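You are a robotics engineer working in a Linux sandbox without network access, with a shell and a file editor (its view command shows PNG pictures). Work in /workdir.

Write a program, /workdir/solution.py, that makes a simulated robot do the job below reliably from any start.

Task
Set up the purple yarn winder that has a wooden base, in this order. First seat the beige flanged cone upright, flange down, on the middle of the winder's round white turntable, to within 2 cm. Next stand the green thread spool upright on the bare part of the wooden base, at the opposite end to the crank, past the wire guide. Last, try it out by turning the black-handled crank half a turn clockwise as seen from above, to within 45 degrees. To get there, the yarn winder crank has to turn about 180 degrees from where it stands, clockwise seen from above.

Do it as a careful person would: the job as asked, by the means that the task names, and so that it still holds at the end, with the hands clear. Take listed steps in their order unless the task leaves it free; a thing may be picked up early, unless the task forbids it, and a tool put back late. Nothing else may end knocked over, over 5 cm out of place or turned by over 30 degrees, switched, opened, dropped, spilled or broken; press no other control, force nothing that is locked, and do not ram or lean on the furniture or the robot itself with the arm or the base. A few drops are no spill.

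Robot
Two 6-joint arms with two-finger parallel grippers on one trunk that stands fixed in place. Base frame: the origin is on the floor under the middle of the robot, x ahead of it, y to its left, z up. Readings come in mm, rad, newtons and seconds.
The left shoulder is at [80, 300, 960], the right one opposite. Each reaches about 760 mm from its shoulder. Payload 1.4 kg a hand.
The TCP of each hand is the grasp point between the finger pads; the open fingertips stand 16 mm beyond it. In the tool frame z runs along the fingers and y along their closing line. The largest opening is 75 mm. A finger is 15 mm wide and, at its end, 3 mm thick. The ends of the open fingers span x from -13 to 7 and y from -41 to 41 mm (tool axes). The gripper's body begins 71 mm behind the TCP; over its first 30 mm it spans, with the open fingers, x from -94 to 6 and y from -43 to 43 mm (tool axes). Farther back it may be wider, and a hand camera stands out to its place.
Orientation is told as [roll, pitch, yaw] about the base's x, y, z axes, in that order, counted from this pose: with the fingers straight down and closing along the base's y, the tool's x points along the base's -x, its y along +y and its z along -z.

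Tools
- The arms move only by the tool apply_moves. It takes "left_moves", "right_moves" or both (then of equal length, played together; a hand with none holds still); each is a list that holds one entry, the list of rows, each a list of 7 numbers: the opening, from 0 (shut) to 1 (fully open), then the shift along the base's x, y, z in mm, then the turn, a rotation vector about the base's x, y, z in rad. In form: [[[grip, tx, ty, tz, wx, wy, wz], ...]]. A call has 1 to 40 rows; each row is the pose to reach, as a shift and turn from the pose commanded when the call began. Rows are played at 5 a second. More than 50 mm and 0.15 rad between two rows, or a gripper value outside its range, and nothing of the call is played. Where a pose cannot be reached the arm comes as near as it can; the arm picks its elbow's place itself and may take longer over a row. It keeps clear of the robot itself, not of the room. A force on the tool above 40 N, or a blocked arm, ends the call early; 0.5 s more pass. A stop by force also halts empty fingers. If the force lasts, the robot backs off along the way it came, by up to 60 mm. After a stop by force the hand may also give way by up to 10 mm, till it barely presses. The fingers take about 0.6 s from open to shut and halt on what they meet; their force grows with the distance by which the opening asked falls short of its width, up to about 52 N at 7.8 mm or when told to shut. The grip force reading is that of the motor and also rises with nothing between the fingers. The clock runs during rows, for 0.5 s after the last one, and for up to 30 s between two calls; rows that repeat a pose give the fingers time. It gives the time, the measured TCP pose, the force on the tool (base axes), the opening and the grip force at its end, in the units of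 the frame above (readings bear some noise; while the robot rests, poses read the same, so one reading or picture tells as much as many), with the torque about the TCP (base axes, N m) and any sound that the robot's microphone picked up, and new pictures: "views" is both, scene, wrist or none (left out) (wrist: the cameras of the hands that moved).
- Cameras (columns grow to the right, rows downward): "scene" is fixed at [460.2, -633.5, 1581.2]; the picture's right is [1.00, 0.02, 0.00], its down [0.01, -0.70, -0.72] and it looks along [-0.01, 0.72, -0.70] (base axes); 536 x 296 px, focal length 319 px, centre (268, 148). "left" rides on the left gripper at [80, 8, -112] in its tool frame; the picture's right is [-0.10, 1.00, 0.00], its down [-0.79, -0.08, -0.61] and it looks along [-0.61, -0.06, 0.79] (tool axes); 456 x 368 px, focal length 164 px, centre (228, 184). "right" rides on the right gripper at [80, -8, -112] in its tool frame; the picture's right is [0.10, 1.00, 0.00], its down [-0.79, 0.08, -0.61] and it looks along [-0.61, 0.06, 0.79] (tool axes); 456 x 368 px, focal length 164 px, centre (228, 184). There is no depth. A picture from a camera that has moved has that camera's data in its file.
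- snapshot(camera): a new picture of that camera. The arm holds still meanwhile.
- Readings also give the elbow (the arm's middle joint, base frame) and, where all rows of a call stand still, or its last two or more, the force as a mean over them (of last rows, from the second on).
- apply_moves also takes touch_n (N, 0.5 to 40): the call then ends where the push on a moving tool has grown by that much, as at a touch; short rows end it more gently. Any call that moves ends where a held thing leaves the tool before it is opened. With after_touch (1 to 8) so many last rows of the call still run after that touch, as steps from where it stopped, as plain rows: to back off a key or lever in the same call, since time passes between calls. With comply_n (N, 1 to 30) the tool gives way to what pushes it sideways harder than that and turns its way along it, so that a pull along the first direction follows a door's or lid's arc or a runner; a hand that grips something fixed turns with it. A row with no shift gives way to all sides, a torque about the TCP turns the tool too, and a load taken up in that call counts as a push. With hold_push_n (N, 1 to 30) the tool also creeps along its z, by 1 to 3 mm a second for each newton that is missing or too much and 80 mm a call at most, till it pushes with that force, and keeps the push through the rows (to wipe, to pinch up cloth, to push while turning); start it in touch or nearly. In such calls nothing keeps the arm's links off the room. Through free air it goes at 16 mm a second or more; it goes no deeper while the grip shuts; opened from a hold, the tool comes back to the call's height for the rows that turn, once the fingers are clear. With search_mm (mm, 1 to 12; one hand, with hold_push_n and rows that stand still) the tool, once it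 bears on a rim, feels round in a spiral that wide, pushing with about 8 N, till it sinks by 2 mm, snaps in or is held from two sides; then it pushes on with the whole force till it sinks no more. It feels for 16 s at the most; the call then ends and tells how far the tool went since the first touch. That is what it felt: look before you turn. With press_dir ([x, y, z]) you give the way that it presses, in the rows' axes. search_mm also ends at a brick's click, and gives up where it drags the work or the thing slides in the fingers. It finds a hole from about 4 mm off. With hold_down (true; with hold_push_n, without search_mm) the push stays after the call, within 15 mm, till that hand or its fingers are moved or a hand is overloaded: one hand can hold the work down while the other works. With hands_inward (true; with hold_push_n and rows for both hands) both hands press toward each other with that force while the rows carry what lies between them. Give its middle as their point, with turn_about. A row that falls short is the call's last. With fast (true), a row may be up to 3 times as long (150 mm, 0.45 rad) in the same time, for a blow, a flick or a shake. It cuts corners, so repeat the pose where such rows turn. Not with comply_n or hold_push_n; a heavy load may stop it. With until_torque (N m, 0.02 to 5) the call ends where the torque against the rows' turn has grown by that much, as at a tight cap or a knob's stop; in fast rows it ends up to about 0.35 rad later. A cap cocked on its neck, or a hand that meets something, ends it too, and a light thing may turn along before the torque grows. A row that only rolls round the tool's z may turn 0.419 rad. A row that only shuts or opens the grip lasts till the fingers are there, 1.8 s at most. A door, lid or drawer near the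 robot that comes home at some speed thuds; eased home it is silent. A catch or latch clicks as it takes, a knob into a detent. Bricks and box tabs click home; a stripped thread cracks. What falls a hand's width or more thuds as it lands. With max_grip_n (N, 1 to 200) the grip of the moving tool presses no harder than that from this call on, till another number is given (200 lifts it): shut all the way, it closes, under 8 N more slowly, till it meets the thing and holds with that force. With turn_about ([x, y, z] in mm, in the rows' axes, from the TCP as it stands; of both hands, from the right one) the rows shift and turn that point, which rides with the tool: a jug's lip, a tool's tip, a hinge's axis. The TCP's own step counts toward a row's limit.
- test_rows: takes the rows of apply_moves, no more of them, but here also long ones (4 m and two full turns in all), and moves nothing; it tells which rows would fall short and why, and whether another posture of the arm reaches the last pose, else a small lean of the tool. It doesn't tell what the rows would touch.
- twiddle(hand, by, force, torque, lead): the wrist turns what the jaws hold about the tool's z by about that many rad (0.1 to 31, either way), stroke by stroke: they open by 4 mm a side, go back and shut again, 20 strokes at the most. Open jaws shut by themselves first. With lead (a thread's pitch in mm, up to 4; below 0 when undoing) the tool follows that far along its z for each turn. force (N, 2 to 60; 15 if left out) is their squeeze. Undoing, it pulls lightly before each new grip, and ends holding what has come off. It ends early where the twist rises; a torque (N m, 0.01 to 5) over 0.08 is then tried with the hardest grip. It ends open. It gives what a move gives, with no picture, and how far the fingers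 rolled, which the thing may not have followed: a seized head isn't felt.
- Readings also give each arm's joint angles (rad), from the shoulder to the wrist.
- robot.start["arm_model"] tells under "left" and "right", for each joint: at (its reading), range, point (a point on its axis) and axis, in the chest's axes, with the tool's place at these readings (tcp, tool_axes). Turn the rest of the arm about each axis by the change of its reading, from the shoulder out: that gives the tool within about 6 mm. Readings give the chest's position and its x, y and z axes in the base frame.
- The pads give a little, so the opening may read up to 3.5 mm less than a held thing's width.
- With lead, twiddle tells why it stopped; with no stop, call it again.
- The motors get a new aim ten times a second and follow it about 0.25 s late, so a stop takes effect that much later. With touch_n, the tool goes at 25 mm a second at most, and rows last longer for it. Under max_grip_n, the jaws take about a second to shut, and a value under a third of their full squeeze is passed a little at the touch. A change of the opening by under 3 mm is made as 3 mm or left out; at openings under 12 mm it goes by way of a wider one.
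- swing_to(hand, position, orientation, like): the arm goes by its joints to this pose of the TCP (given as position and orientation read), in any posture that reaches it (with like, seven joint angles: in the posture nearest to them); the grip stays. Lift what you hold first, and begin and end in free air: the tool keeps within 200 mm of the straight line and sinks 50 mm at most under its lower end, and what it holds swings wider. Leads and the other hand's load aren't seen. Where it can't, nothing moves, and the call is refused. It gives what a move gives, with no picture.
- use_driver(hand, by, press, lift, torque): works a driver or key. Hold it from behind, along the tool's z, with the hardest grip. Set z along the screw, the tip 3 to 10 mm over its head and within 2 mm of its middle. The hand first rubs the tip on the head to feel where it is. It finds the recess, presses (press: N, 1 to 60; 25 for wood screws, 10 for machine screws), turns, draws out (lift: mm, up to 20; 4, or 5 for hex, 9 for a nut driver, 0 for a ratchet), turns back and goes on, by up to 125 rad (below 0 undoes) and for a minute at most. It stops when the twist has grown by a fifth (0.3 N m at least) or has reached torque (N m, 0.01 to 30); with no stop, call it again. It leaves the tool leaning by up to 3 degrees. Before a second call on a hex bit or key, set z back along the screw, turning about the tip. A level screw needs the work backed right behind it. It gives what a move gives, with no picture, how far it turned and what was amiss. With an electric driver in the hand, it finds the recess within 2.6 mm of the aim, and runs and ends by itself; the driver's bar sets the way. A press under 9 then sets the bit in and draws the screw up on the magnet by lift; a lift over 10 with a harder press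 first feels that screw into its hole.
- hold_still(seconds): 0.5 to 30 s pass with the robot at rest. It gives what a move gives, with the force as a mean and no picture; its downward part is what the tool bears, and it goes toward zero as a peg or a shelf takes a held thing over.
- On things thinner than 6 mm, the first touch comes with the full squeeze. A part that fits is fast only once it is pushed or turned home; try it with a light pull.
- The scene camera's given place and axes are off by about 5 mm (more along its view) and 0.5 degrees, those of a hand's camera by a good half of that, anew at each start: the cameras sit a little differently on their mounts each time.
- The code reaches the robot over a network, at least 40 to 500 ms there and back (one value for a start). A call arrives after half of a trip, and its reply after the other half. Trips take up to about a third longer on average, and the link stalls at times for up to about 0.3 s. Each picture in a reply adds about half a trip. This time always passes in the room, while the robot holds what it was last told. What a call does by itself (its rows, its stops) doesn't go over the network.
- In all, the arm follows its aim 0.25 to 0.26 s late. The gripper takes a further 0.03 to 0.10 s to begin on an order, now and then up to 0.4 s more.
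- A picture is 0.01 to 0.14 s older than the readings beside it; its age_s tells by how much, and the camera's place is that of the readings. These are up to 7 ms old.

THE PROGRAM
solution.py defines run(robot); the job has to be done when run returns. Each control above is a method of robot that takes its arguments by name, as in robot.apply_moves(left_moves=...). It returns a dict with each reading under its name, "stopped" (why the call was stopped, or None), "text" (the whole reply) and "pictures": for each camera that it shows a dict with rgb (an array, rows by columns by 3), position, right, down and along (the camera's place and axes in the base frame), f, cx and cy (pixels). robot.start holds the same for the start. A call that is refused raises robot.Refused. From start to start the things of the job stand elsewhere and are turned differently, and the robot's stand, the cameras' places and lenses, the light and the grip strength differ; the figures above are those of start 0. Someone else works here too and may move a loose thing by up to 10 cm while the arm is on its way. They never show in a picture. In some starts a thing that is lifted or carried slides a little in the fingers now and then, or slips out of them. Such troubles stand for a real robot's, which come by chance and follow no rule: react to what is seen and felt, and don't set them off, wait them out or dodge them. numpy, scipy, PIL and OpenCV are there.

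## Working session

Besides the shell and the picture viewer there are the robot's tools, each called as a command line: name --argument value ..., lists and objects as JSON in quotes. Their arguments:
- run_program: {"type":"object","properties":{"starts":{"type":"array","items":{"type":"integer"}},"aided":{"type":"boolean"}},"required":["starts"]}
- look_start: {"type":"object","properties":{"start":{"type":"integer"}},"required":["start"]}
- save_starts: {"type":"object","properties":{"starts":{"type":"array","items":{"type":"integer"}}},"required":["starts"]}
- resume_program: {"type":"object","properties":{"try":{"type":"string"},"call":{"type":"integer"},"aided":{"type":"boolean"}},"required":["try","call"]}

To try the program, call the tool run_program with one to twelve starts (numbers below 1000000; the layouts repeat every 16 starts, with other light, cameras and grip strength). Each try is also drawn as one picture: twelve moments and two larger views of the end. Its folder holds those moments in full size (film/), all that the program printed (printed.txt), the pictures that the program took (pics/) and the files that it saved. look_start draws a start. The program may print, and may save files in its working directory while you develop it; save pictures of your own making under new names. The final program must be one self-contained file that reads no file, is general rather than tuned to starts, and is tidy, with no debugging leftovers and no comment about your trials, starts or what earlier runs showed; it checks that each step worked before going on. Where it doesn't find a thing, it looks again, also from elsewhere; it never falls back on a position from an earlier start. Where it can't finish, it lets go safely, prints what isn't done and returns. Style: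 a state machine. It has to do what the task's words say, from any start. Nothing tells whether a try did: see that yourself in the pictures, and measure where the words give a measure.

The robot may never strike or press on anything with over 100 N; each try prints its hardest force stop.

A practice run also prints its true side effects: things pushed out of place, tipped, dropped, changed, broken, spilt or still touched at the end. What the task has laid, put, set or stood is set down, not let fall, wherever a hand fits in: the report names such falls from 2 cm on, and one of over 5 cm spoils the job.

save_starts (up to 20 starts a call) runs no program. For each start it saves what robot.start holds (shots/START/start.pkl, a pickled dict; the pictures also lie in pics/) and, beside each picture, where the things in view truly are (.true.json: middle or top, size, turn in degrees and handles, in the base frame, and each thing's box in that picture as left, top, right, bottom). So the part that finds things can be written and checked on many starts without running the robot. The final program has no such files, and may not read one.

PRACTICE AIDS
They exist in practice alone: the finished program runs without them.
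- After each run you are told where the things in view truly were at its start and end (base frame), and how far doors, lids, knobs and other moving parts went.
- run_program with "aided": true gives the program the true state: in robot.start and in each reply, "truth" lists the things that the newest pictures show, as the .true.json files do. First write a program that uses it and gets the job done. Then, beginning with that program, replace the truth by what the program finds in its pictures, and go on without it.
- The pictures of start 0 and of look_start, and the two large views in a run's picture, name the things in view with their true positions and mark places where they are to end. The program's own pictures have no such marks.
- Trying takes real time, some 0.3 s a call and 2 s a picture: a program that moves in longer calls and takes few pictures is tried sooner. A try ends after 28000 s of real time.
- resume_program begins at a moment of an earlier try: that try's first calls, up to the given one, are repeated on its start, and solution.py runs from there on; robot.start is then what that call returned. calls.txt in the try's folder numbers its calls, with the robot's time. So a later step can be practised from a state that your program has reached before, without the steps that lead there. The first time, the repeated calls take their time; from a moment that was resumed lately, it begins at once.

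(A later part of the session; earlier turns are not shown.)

```bash
cd /workdir/dev && cat p7_job.py
```

```text
# ---------------------------------------------------------------- the job

class State(Enum):
    """Each state is carried out by the Job method of its name, which gives the next state."""
    SURVEY = auto()
    CHOOSE = auto()
    SEARCH = auto()
    APPROACH = auto()
    GRASP = auto()
    CARRY = auto()
    SET_DOWN = auto()
    FACE_CRANK = auto()
    TURN_CRANK = auto()
    REVIEW = auto()
    RECOVER = auto()
    GIVE_UP = auto()
    DONE = auto()


class Job:
    MOST_VISITS = {State.SURVEY: 6, State.SEARCH: 6, State.CHOOSE: 50, State.APPROACH: 20, State.GIVE_UP: 3}

    def __init__(self, robot):
        self.robot = robot
        self.arms = [Arm(robot, side) for side in ("left", "right")]
        self.items = make_items()
        self.frame = None  # the robot's base frame in the winder's, as the scene camera has it
        self.known_spots = []  # where things have been seen on the counter
        self.arm = None  # the arm at work; the other one rests
        self.item = self.place = None  # what is being moved, and where to
        self.target = None  # the tool pose that the hand is about to go in to
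        self.hold = None  # the item's pose in the tool's frame, while it is held
        self.crank = self.crank_goal = None  # crank angles
        self.crank_touched = False
        self.knob_hold = None  # the tool's pose in the knob's frame, while it is led
        self.winder_seen = False  # whether the latest look has confirmed the winder's place
        self.previous = None  # the state before the present one

    def run(self):
        state, visits = State.SURVEY, Counter()
        while state is not State.DONE:
            visits[state] += 1
            try:
                following = getattr(self, state.name.lower())()
            except (Interrupted, self.robot.Refused) as trouble:
                print(f"{state.name.lower()}: {trouble}")
                following = State.GIVE_UP if state is State.GIVE_UP else State.RECOVER
            if visits[following] >= self.MOST_VISITS.get(following, 12):
                print(f"{following.name.lower()}: tried too often")
                following = State.DONE if following is State.GIVE_UP else State.GIVE_UP
            self.previous, state = state, following
        undone = [f"the {item.name} is not in place" for item in self.items if not item.in_place]
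        undone += ["the crank has not made its half turn"] * (not self.crank_turned(40 * DEG))
        print("Not done: " + "; ".join(undone) if undone else "The yarn winder is set up and tried out.")

    # ---- states

    def survey(self):
        """Draws the arms up and finds the winder, which is the frame for all else."""
        if not self.frame:
            for arm in self.arms:
                arm.move(arm.pose.shifted(90 * UP), arm.lookout(arm.rest_heading))
        for view, lean in self.overviews():
            winder = find_winder(view, lean)
            if winder:
                self.rebase(winder.turned(turn_between(winder.axis, UP), view.camera.p))
                return State.CARRY if self.hold else State.SEARCH
        print("The winder was not found.")
        return State.GIVE_UP

    def search(self):
        """Looks for the crank and the items whose places are unknown, until it is sure of them."""
        merits = {item: 0 for item in self.items if not item.pose}
        spots = grid(np.arange(-300, 400, 6), np.arange(-750, 750, 6), [0])
        spots = spots[np.min([norm((spots - arm.foot)[:, :2]) for arm in self.arms], 0) < 820]
        for view, lean in self.overviews():
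            if self.crank is None:
                self.note_crank(view)
            for item in merits:
                pose, merit = find_item(view, item, spots, 1 + 40 * lean, self.surroundings(item))
                if pose and merit > merits[item]:
                    item.pose, merits[item] = Pose(on_surface(pose.p)), merit
            if self.crank is not None and all(merit > 1.25 for merit in merits.values()):
                break
        for item, merit in merits.items():
            if merit > 1.1:
                self.known_spots.append(item.pose.p)
            elif not item.pose:
                print(f"The {item.name} is not seen standing anywhere within reach.")
        return State.CHOOSE

    def choose(self):
        """Picks the first step of the task that is still to do."""
        self.item = next((item for item in self.items if not item.in_place), None)
        if not self.item:
            return State.REVIEW if self.crank_turned(20 * DEG) else State.FACE_CRANK
        if not self.item.pose:
            return State.SEARCH
        balls = self.obstacles(self.item)
        plan = plan_transfer(self.arms, self.item, relay_places(self.known_spots, balls), balls)
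        if not plan:
            print(f"No way was found to move the {self.item.name}.")
            return State.GIVE_UP
        arm, self.place = plan
        if arm is not self.arm:
            self.overlook(arm)
            if not self.winder_seen:
                return State.SURVEY
        return State.APPROACH

    def approach(self):
        """Brings the open hand before the item, and sees that the item is still there."""
        arm, item = self.arm, self.item
        expected, self.target = item.pose, plan_grasp(arm, item, self.place, self.obstacles(item))
        if not self.target:
            return State.CHOOSE
        arm.opening = TAKE_OPENING
        self.travel(hover(self.target))
        if not self.sight(item, self.look()) or item.in_place or norm(item.pose.p - expected.p) > 12:
            return State.CHOOSE
        self.target = plan_grasp(arm, item, self.place, self.obstacles(item))
        return State.GRASP if self.target else State.CHOOSE

    def grasp(self):
        """Goes in, centres the fingers on the item and shuts them."""
        arm, item = self.arm, self.item
        expected = item.pose
        arm.move(self.target, step=12)
        if not self.sight(item, self.look()) or norm(item.pose.p - expected.p) > 22:
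            arm.move(hover(arm.pose), step=15)
            return State.CHOOSE
        arm.settle(self.target.shifted(item.pose.p - expected.p))
        arm.grip(0, ITEM_SQUEEZE)
        if abs(arm.width - item.width) > 6:
            self.let_go(TAKE_OPENING)
            return State.CHOOSE
        hold = arm.pose.inv @ item.pose
        self.hold = Pose(hold.p * [1, 0, 1], rot(turn_between(hold.axis, hold.axis * [1, 0, 1])) @ hold.R)
        item.moves += 1
        return State.CARRY

    def carry(self):
        """Lifts the item and brings it over its place."""
        self.arm.move(self.arm.pose.shifted(max(LIFT - self.carry_height(), 0) * UP), step=10)
        self.look()
        self.travel(self.release_pose().shifted(LIFT * UP))
        self.look()
        in_doubt = self.place.p[2] > 0 and not self.winder_seen and self.previous is not State.SURVEY
        return State.SURVEY if in_doubt else State.SET_DOWN

    def set_down(self):
        """Lowers the item until it bears on the surface, lets go, and sees where it stands."""
        arm = self.arm
        arm.settle(self.release_pose().shifted(7 * UP))
        self.look()
        height = (arm.pose @ self.hold).p[2] - self.place.p[2]
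        arm.move(arm.pose.shifted(-(height + 3) * UP), step=4)
        self.let_go(RELEASE_OPENING)
        self.item.pose = self.place
        self.sight(self.item, self.look(), 60)
        return State.CHOOSE

    def face_crank(self):
        """Brings the open hand before the knob, and sees how far the crank has come."""
        if self.crank is None:
            return State.SEARCH
        plan = plan_stroke(self.arms, np.linspace(self.crank, self.crank_goal, 5), self.obstacles(KNOB))
        if not plan:
            print("The crank is out of reach.")
            return State.GIVE_UP
        arm, self.knob_hold = plan
        if arm is not self.arm:
            self.overlook(arm)
        arm.opening, expected = KNOB_OPENING, self.crank
        self.travel(hover(knob_place(expected) @ self.knob_hold))
        view = self.look()
        if not self.winder_seen:
            return State.SURVEY
        self.note_crank(view)
        return State.TURN_CRANK if abs(self.crank - expected) < 20 * DEG else State.CHOOSE

    def turn_crank(self):
        """Leads the knob through one stroke, gripped so lightly that it can turn in the fingers."""
        arm, knob = self.arm, knob_place(self.crank)
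        self.crank_touched = True
        arm.move(knob @ self.knob_hold, step=12)
        seen = find_knob(self.look(), [self.crank], self.surroundings(KNOB))
        if seen:
            arm.correct(arm.pose.shifted(knob.p - seen.p))
        arm.settle(knob @ self.knob_hold)
        arm.grip(0, KNOB_SQUEEZE)
        if arm.width > KNOB_WIDTH / 2:
            stroke = np.clip(self.crank_goal - self.crank, -62 * DEG, 62 * DEG)
            angles = self.crank + np.linspace(0, stroke + np.sign(stroke) * CRANK_LAG, 11)[1:]
            arm.move(*knob_place(angles) @ self.knob_hold)
        self.let_go(KNOB_OPENING)
        if not self.note_crank(self.look()):
            self.crank = None
            return State.FACE_CRANK
        return State.CHOOSE if self.crank_turned(20 * DEG) else State.TURN_CRANK

    def review(self):
        """Checks once more that the items are in place, and takes the hands away."""
        view = self.overlook(self.arm or self.arms[1])
        for item in self.items:
            span = np.arange(-12, 13, 3)
            if not find_item(view, item, item.pose.p + grid(span, span, [0]), 3, self.surroundings(item))[0]:
                item.pose = None
                return State.SEARCH
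        self.rest()
        return State.DONE

    def recover(self):
        """After a stop or a slip: carries on with what is still held, or else frees the hand."""
        if self.hold:
            self.arm.grip(0, ITEM_SQUEEZE)
            if self.arm.width > self.item.width - 8:
                return State.CARRY
            self.item.pose = Pose(on_surface((self.arm.pose @ self.hold).p))
            self.let_go(TAKE_OPENING)
            self.sight(self.item, self.look())
        elif self.arm:
            self.let_go(max(self.arm.opening, KNOB_OPENING))
        return State.CHOOSE if self.frame else State.SURVEY

    def give_up(self):
        """Sets down what is held and takes the hands away."""
        if self.hold:
            self.arm.move(self.arm.pose.shifted(-self.carry_height() * UP), step=8)
            self.let_go(RELEASE_OPENING)
        self.rest()
        return State.DONE

    # ---- what is known

    def crank_turned(self, within):
        return self.crank is not None and abs(self.crank - self.crank_goal) < within

    def obstacles(self, apart_from):
        """Balls that fill the slender things around, apart from an item or the knob."""
        balls = [placed(item.balls, item.pose) for item in self.items if item.pose and item is not apart_from]
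        if self.crank is not None and apart_from is not KNOB:
            balls.append(placed(KNOB_BALLS, knob_place(self.crank)))
        return np.vstack([WIRE_BALLS, *balls])

    def carry_height(self):
        foot = (self.arm.pose @ self.hold).p
        return foot[2] - on_surface(foot)[2]

    def release_pose(self):
        """The tool pose at which the held item stands on its place.

        If it has come to sit too awkwardly in the fingers for that, it goes back where it stood.
        """
        for place in (self.place, self.item.pose):
            poses, costs = best_azimuths(self.arm, RELEASE_OPENING, place, self.hold.inv[None],
                                         self.obstacles(self.item))
            if np.isfinite(costs[0]):
                self.place = place
                return poses[0]
        raise Interrupted(f"the {self.item.name} cannot be set down as it is held")

    def surroundings(self, apart_from):
        """The posed solids that may hide an item or the knob from a camera."""
        things = [(item.solids, item.pose) for item in self.items if item.pose and item is not apart_from]
        if self.arm:
            things.append((self.hand().seen, self.arm.pose))
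        return [(WINDER, Pose())] + things

    def rebase(self, winder):
        """Refers all that is known to the winder at this pose."""
        self.frame = winder.inv @ (self.frame or Pose())
        self.known_spots = [winder.inv(spot) for spot in self.known_spots]
        for arm in self.arms:
            arm.frame = winder.inv @ arm.frame
        for item in self.items:
            if item.pose and not item.in_place:
                item.pose = winder.inv @ item.pose

    def hand(self):
        return Hand(self.arm.width, self.arm.mount, self.hold and self.item, self.hold)

    # ---- looking

    def picture(self, camera):
        reply = self.robot.snapshot(camera=camera)
        for arm in self.arms:
            arm.reply = {**arm.reply, **reply}
        return View(reply["pictures"][camera])

    def look(self):
        """Takes a picture with the working hand, and corrects the hand's pose and its hold by it."""
        arm = self.arm
        view = self.picture(arm.side)
        view.camera = arm.mount
        in_hand = [(self.hand().seen, Pose())]
        if self.hold:
            if arm.width < self.item.width - 8:
                raise Interrupted(f"the {self.item.name} has slipped out")
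            self.hold = track_hold(view, self.item, self.hold, in_hand)
            in_hand.append((self.item.solids, self.hold))
        elif not arm.sighted:
            tool, share = view.fit(fingertips(arm.width), Pose(), [3] * 3 + [0.3 * DEG] * 3)
            view.tip_share = share  # DEV
            if share > 0.65:
                arm.mount, arm.sighted = tool.inv @ arm.mount, True
        view.camera = arm.pose @ arm.mount
        others = [(solids, arm.pose @ pose) for solids, pose in in_hand]
        others += [(item.solids, item.pose) for item in self.items
                   if item.pose and not (self.hold and item is self.item)]
        winder = self.frame and track_winder(view, others)
        self.winder_seen = bool(winder)
        if winder:
            view.camera = winder.inv @ view.camera
            arm.correct(view.camera @ arm.mount.inv)
        return view

    def overviews(self):
        """Pictures of the whole counter, each with how far its camera may be out of level."""
        view = self.picture("scene")
        view.camera = (self.frame or Pose()) @ view.camera
        yield view, 1e-4
        for arm in [self.arm] if self.hold else self.arms[::-1]:
            for aside in (30, 0, 70):
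                yield self.overlook(arm, aside * DEG), 3 * DEG

    def overlook(self, arm, aside=0):
        """Makes this the working arm, and looks from on high toward the winder or outward of it."""
        if arm is not self.arm:
            self.rest()
        self.arm = arm
        heading = bearing(self.frame.inv.p - arm.kinematics.foot) if self.frame else 0
        arm.move(*self.route(arm.lookout(heading + arm.outward * aside)))
        return self.look()

    def sight(self, item, view, radius=130):
        """Looks for an item around where it should be. Forgets its place if it is not there."""
        span = np.arange(-radius, radius + 1, 4)
        seen, _ = find_item(view, item, item.pose.p + grid(span, span, [0]), 4, self.surroundings(item))
        if seen:
            error = on_surface(seen.p) - seen.p
            self.arm.correct(self.arm.pose.shifted(error))
            seen = seen.shifted(error)
        item.pose = seen
        return seen

    def note_crank(self, view):
        knob = find_knob(view, np.arange(0, 360, 6) * DEG, self.surroundings(KNOB))
        if knob:
            if not self.crank_touched:
                self.crank_goal = crank_angle(knob) + np.pi
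            halfway = self.crank_goal - np.pi / 2
            self.crank = halfway + wrap(crank_angle(knob) - halfway)
        return knob

    # ---- moving

    def rest(self):
        if self.arm:
            self.arm.move(*self.route(self.arm.lookout(self.arm.rest_heading)))
            self.arm = None

    def route(self, goal):
        if not self.frame:
            return [goal]
        balls = self.obstacles(self.hold and self.item)
        return plan_route(self.arm, self.hand(), goal, balls, low=bool(self.hold))

    def travel(self, goal):
        """Goes round the obstacles to a pose; on a long way it looks again before the end."""
        way = self.route(goal)
        if len(way) > 7:
            self.arm.move(*way[:-4])
            self.look()
            way = self.route(goal)
        self.arm.move(*way)

    def let_go(self, opening):
        self.hold = None
        self.arm.grip(opening, ITEM_SQUEEZE)
        self.arm.move(hover(self.arm.pose), step=12)


def run(robot):
    Job(robot).run()
```

```bash
cd /workdir/dev && cat p1_geom.py p2_shapes.py p4_kin.py p5_arm.py
```

```text
"""Sets up the yarn winder: cone on the turntable, spool on the base, crank half a turn.

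Things are found by fitting their outlines in the pictures, hand poses are chosen by a
small reach-and-clearance search, and a state machine checks each step before the next.
Lengths are in mm and angles in rad.
"""
from collections import Counter
from enum import Enum, auto

import cv2
import numpy as np
from scipy.sparse import coo_matrix
from scipy.sparse.csgraph import dijkstra
from scipy.spatial import ConvexHull, cKDTree
from scipy.spatial.transform import Rotation

DEG = np.pi / 180
UP = np.array([0.0, 0.0, 1.0])


# ---------------------------------------------------------------- geometry

def norm(v):
    return np.linalg.norm(v, axis=-1)


def unit(v):
    return v / np.maximum(norm(v), 1e-9)[..., None]


def wrap(angle):
    return (angle + np.pi) % (2 * np.pi) - np.pi


def bearing(v):
    return np.arctan2(v[..., 1], v[..., 0])


def grid(*ranges):
    return np.stack(np.meshgrid(*ranges, indexing="ij"), -1).reshape(-1, len(ranges)).astype(float)


def rot(vector):
    return Rotation.from_rotvec(np.array(vector)).as_matrix()


def rotvec(matrix):
    return Rotation.from_matrix(np.array(matrix)).as_rotvec()


def turn_between(a, b):
    """The shortest rotation vector that takes direction a to direction b."""
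    axis = np.cross(a, b)
    return unit(axis) * np.arctan2(norm(axis), a @ b)


class Pose:
    """A place p with axes R, or an array of them. Calling it maps points out of its frame."""

    def __init__(self, p=(0, 0, 0), R=np.eye(3)):
        p, R = np.asarray(p, float), np.asarray(R, float)
        shape = np.broadcast_shapes(p.shape[:-1], R.shape[:-2])
        self.p, self.R = np.broadcast_to(p, shape + (3,)), np.broadcast_to(R, shape + (3, 3))

    def __call__(self, points):
        origin = self.p[..., None, :] if np.ndim(points) > 1 else self.p
        return origin + points @ np.swapaxes(self.R, -1, -2)

    def __matmul__(self, other):
        return Pose(self.p + (self.R @ other.p[..., None])[..., 0], self.R @ other.R)

    def __getitem__(self, index):
        return Pose(self.p[index], self.R[index])

    @property
    def inv(self):
        return Pose(R=np.swapaxes(self.R, -1, -2)) @ Pose(-self.p)

    @property
    def axis(self):
        return self.R[..., 2]

    def shifted(self, shift):
        return Pose(self.p + shift, self.R)

    def turned(self, vector, about):
        return Pose(about, rot(vector)) @ self.shifted(-about)

    def toward(self, other, part):
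        return Pose(self.p + part * (other.p - self.p),
                    rot(part * rotvec(other.R @ self.R.T)) @ self.R)


class Solid:
    """A convex piece of a thing, with the name of its colour if its outline is to be seen."""

    def __init__(self, points, colour=None):
        self.points, self.colour = np.array(points, float), colour
        self.planes = np.unique(ConvexHull(self.points).equations.round(4), axis=0)

    def distance(self, points):
        return (points @ self.planes[:, :3].T + self.planes[:, 3]).max(-1)

    def hides(self, eye, points):
        """Which of the points lie in or behind this solid as seen from the eye."""
        height = self.planes[:, :3] @ eye + self.planes[:, 3]
        slope = (points - eye) @ self.planes[:, :3].T + 1e-9
        enters = np.where(slope < 0, -height / slope, 0).max(1)
        leaves = np.where(slope > 0, -height / slope, 1).min(1)
        return (np.minimum(leaves, 1) - enters) * norm(points - eye) > 1


def drum(radius, low, high, colour=None, top_radius=None, at=(0, 0)):
    angles = np.linspace(0, 2 * np.pi, 24, endpoint=False)
    return Solid([(at[0] + r * np.cos(a), at[1] + r * np.sin(a), z)
                  for r, z in ((radius, low), (top_radius or radius, high)) for a in angles], colour)


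def corners(low, high):
    return np.where(list(np.ndindex(2, 2, 2)), high, low).astype(float)


def block(low, high, rounding, colour=None):
    """A box with rounded edges."""
    middle, half = np.add(high, low) / 2, np.subtract(high, low) / 2 - rounding
    return Solid([middle + corner * (half + rounding * way)
                  for corner in corners(-1, 1) for way in unit(corners(0, 1)[1:])], colour)


# ---------------------------------------------------------------- shapes

# The winder's frame lies on the counter under the middle of its base, y toward the crank.
BASE_BOX = ((-75, -160, 0), (75, 160, 16))
BODY_BOX = ((-41, -21, 0), (41, 141, 60))
TURNTABLE_BOX = ((-30, -15, 0), (30, 45, 68))
COUNTER_BOX = ((-3000, -3000, -900), (3000, 3000, 0))
BOXES = np.array([COUNTER_BOX, BASE_BOX, BODY_BOX, TURNTABLE_BOX], float)
TURNTABLE = np.array([0.0, 15, 68])
BARE_END = np.array([0.0, -114, 16])
CRANK_HUB = np.array([0.0, 110, 0])
CRANK_LENGTH = 45
WINDER = [
    block(*BASE_BOX, 4, "wood"),
    block((-40.5, -20, 16), (40.5, 141, 36), 6.5, "white"),
    block((-39.5, -19.5, 37), (39.5, 139.5, 59.5), 11, "purple"),
    drum(33, 63.5, 68.5, "white", at=TURNTABLE),
]
KNOB = [drum(7.7, 80.5, 109.5, "dark")]

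# Slender obstacles are rows of balls: x, y, z, radius.
WIRE_BALLS = np.array([(-50, -60, z, 4) for z in range(24, 133, 12)]
                      + [(-45, -53, 138, 6), (-33, -50, 139, 6), (-37, -37, 139, 6)], float)
KNOB_BALLS = np.array([(0, 0, 86, 9), (0, 0, 102, 10)], float)

FULL_OPENING = 75
PAD = np.array([-3.0, 0, 1])  # the middle of the finger pads, in the tool's frame


def on_surface(points):
    """The points, put down on what lies under them."""
    flat = points[..., None, :2]
    over = ((flat >= BOXES[:, 0, :2]) & (flat <= BOXES[:, 1, :2])).all(-1)
    return points * [1, 1, 0] + (over * BOXES[:, 1, 2]).max(-1)[..., None] * UP


def knob_place(angle):
    """The knob's pose at a crank angle, which counts clockwise as seen from above."""
    return Pose(CRANK_HUB + CRANK_LENGTH * np.stack([-np.cos(angle), np.sin(angle), 0 * angle], -1))


def crank_angle(knob):
    return wrap(np.pi - bearing(knob.p - CRANK_HUB))


class Item:
    """A loose round thing. Its frame has z along its axis, from the middle of its foot."""

    def __init__(self, name, solids, bands, grip_height, width, goal, tolerance):
        self.name, self.solids, self.bands = name, solids, np.array(bands, float)
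        self.grip_height, self.width, self.goal, self.tolerance = grip_height, width, goal, tolerance
        self.points = np.vstack([solid.points for solid in solids])
        self.foot, _, self.height = self.points.max(0)
        spine = [(0, 0, z, width / 2 + 2) for z in np.linspace(10, self.height - 10, 5)]
        self.balls = np.array(spine + [(*point, 3) for point in solids[0].points[:24:3]])
        self.pose, self.moves = None, 0

    @property
    def in_place(self):
        return bool(self.pose and self.pose.axis[2] > 0.98 and norm(self.pose.p - self.goal) < self.tolerance)


def make_items():
    cone = [drum(27, 0, 3.5, "beige"), drum(15, 3.5, 70, "beige", top_radius=12)]
    spool = [drum(13.5, 0, 4, "white"), drum(12.6, 4, 52, "green"), drum(13.5, 52, 56, "white")]
    return (Item("cone", cone, [(2, 27), (22, 19), (42, 13), (62, 12)], 50, 26, TURNTABLE, 12),
            Item("spool", spool, [(10, 12), (22, 12), (34, 12)], 40, 26, BARE_END, 28))


def fingers(width, sections, colour=None):
    """Both fingers in the tool's frame, from sections: z, least x, greatest x, thickness."""
    return [Solid([(x, side * (width / 2 + y), z) for z, back, front, thick in sections
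                   for x in (back, front) for y in (0, thick)], colour) for side in (1, -1)]


def fingertips(width):
    return (fingers(width, [(16, -10, 6.5, 2.5), (-8, -22, 6.5, 11)], "dark")
            + fingers(width - 8, [(-2, -22, 9, 18), (-60, -90, 9, 40)]))


class Hand:
    """The room that a hand takes up, with its camera and with what it holds."""

    def __init__(self, width, mount, item=None, hold=None):
        self.seen = fingers(width, [(16, -12, 7, 3), (-55, -45, 7, 28), (-71, -92, 7, 28)])
        self.seen.append(Solid(corners((-94, -45, -100), (7, 45, -62))))
        self.seen.append(Solid(corners((-140, -35, -260), (-12, 35, -100))))
        camera = mount(corners((-10, -10, -18), (10, 10, 0)))
        self.solids = self.seen + [Solid(np.vstack([camera, corners((-20, -6, -140), (-10, 6, -125))]))]
        tips = np.vstack([finger.points for finger in self.seen[:2]])
        self.balls = np.array([(*point, 0) for point in [*camera, *tips[tips[:, 0] > -20]]])
        if item:
            self.solids += [Solid(hold(solid.points[::3] * [1.05, 1.05, 1])) for solid in item.solids]
            self.balls = np.vstack([self.balls, placed(item.balls, hold)])


def placed(balls, pose):
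    return np.column_stack([pose(balls[:, :3]), balls[:, 3]])


# ---------------------------------------------------------------- arms

FINGERS_DOWN = np.diag([-1.0, 1.0, -1.0])
LEAST_BEND = 0.14  # of the elbow


class Kinematics:
    """Closed-form joint solution of one arm, with the link lengths of its arm model.

    The joints are: swivel, shoulder, elbow, wrist pitch, wrist yaw, roll.
    """

    def __init__(self, model, chest):
        point, axis = np.array(model["point"]), unit(np.array(model["axis"]))
        self.foot = chest(point[0])
        self.shoulder = np.array([norm(point[1, :2] - point[0, :2]), chest(point[1])[2]])
        upper, fore = point[3] - point[1], point[4] - point[3]
        self.upper, self.fore = norm(upper), norm(fore)
        wrist = point[5] + axis[5] * ((point[6] - point[5]) @ axis[5])
        self.palm = norm(wrist - point[4])
        self.wrist = (wrist - model["tcp"]) @ np.array(model["tool_axes"]).T
        straight = model["at"][3] - norm(turn_between(upper, fore))
        span = np.array(model["range"])
        self.low, self.high = np.array([
            (-2.5, 2.5), span[1], (0.08, span[3, 1] - straight), span[4] + straight,
            span[5] - np.pi / 2, span[6]]).T

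    def solve(self, poses):
        """Joints for tool poses, and the room (mm) left before the reach or a joint ends."""
        wrist, R = poses(self.wrist), poses.R
        swivel = bearing(wrist - self.foot)
        out = np.stack([np.cos(swivel), np.sin(swivel), 0 * swivel], -1)
        side, fingers = np.cross(UP, out), R[..., 2]
        pitch = np.pi - np.arctan2((fingers * out).sum(-1), -fingers[..., 2])
        yaw = np.arcsin(np.clip((fingers * side).sum(-1), -1, 1))
        unrolled = np.cos(pitch)[..., None] * out - np.sin(pitch)[..., None] * UP
        roll = np.arctan2((np.cross(unrolled, R[..., 0]) * fingers).sum(-1),
                          (unrolled * R[..., 0]).sum(-1))
        far = norm((wrist - self.foot)[..., :2]) - self.shoulder[0] - self.palm * np.sin(pitch)
        high = wrist[..., 2] - self.shoulder[1] - self.palm * np.cos(pitch)
        span = np.hypot(far, high)
        elbow = np.arccos(np.clip((span ** 2 - self.upper ** 2 - self.fore ** 2)
                                  / (2 * self.upper * self.fore), -1, np.cos(LEAST_BEND)))
        shoulder = np.arctan2(far, high) - np.arctan2(self.fore * np.sin(elbow),
                                                      self.upper + self.fore * np.cos(elbow))
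        joints = np.stack([swivel, shoulder, elbow, pitch - shoulder - elbow, yaw, roll], -1)
        room = np.minimum(np.delete(joints - self.low, 2, -1).min(-1), (self.high - joints).min(-1))
        return joints, np.minimum(self.upper + self.fore - span, 150 * room)

    def tool(self, joints):
        """The tool's pose at the joint angles within range that are nearest to these."""
        swivel, shoulder, elbow, pitch, yaw, roll = np.clip(joints, self.low + 0.02, self.high - 0.02)
        slopes = np.cumsum([shoulder, elbow, pitch])
        links = np.array([self.upper, self.fore, self.palm])
        far, high = self.shoulder + [links @ np.sin(slopes), links @ np.cos(slopes)]
        R = Rotation.from_euler("ZYX", [swivel, slopes[2], -yaw]).as_matrix() @ rot(UP * roll)
        wrist = rot(UP * swivel) @ [far, 0, high] + self.foot * [1, 1, 0]
        return Pose(wrist - R @ self.wrist, R)


class Interrupted(Exception):
    """A step did not go as planned, and the job has to take stock before it goes on."""


class Arm:
    """One soft arm. Its poses are true ones, in the winder's frame once that is known."""

    LAG = np.array([0.13, 0.6, 0.4, 0.3, 0.2, 0.3]) * DEG  # by which friction holds each joint back

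    def __init__(self, robot, side):
        self.robot, self.side, self.reply = robot, side, robot.start
        chest = Pose(robot.start["chest position"], np.transpose(robot.start["chest axes"]))
        self.kinematics = Kinematics(robot.start["arm_model"][side], chest)
        self.mount = self.read.inv @ View(robot.start["pictures"][side]).camera
        self.frame = self.twist = Pose()  # true pose = frame @ pose as read @ twist
        self.sighted = False
        self.command, self.opening = self.read, FULL_OPENING
        self.outward = 1 if side == "left" else -1
        self.rest_heading = self.outward * max(self.outward * bearing(self.read.p - self.foot), 20 * DEG)

    @property
    def read(self):
        turn = Rotation.from_euler("xyz", self.reply[self.side + "_orientation"]).as_matrix()
        return Pose(self.reply[self.side + "_position"], turn @ FINGERS_DOWN)

    @property
    def pose(self):
        return self.frame @ self.read @ self.twist

    @property
    def foot(self):
        return self.frame(self.kinematics.foot)

    @property
    def width(self):
        return self.reply[self.side + "_grip_width"]

    def solve(self, poses):
        return self.kinematics.solve(self.frame.inv @ poses @ self.twist.inv)

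    def correct(self, pose):
        """Takes note that the tool truly has this pose."""
        turn = rotvec((self.frame @ self.read).R.T @ pose.R)
        self.twist = Pose().turned(turn, self.kinematics.wrist)
        self.frame = self.frame.shifted(pose.p - self.pose.p)

    def lookout(self, heading):
        """A high, drawn-in pose that overlooks the counter; the heading is the robot's."""
        height = self.kinematics.shoulder[1] + 100
        place = self.kinematics.foot * [1, 1, 0] + rot(heading * UP) @ [330, 0, height]
        return self.frame @ Pose(place, aim(heading, 46 * DEG)) @ self.twist

    def play(self, commands, **options):
        """Sends poses to the robot as they are, one to a row."""
        commands = commands + commands[-1:]
        for first in range(0, len(commands), 40):
            line = [self.command] + commands[first:first + 40]
            rows = [np.r_[self.opening / FULL_OPENING, pose.p - self.command.p,
                          rotvec(pose.R @ self.command.R.T)].tolist() for pose in line[1:]]
            self.reply = self.robot.apply_moves(**{self.side + "_moves": [rows]}, **options)
            self.command = line[-1]
            if any(words in self.reply["text"] for words in ("out of reach", "now the measured one")):
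                self.command = self.read
            elif self.reply["stopped"]:
                passed = [pose for a, b in zip(line, line[1:]) for pose in between(a, b, 3)]
                self.command = min(passed, key=lambda pose: norm(pose.p - self.read.p))
            if self.reply["stopped"]:
                raise Interrupted(self.reply["stopped"])

    def move(self, *goals, step=30):
        """Goes straight from pose to pose, with each joint's aim ahead by its lag."""
        last = self.kinematics.solve(self.read)[0]
        lead = self.kinematics.solve(self.command)[0] - last
        commands = [self.command]
        for a, b in zip([self.pose, *goals], goals):
            for pose in between(a, b, step):
                joints = self.solve(pose)[0]
                change, last = joints - last, joints
                lead += (self.LAG * np.sign(change) - lead) * np.minimum(np.abs(change) / (0.12 * DEG), 1)
                commands += between(commands[-1], self.kinematics.tool(joints + lead), 48)
        self.play(commands[1:])

    def settle(self, goal):
        """Moves slowly to a pose. Only a large miss is made up for, as the joints stick and slip."""
        self.move(goal, step=10)
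        for _ in range(3):
            miss = goal.p - self.pose.p
            if norm(miss) > 5.5:
                self.play([self.command.shifted(np.clip(miss, -8, 8))])

    def grip(self, opening, force):
        """Works the fingers, with the arm eased off so that it neither creeps nor springs on."""
        self.play(between(self.command, self.command.toward(self.read, 0.7), 48))
        self.opening = opening
        self.play([self.command], max_grip_n=force)


def between(a, b, step):
    """Poses along the straight way from a to b, at most one step apart."""
    span = max(norm(b.p - a.p), 330 * norm(rotvec(b.R @ a.R.T)))
    count = max(1, int(np.ceil(span / step)))
    return [a.toward(b, (k + 1) / count) for k in range(count)]


def aim(heading, tilt):
    """Tool axes with the fingers leaning from straight down toward a heading."""
    angles = np.stack(np.broadcast_arrays(-tilt, heading), -1)
    return Rotation.from_euler("yz", angles).as_matrix() @ FINGERS_DOWN
```

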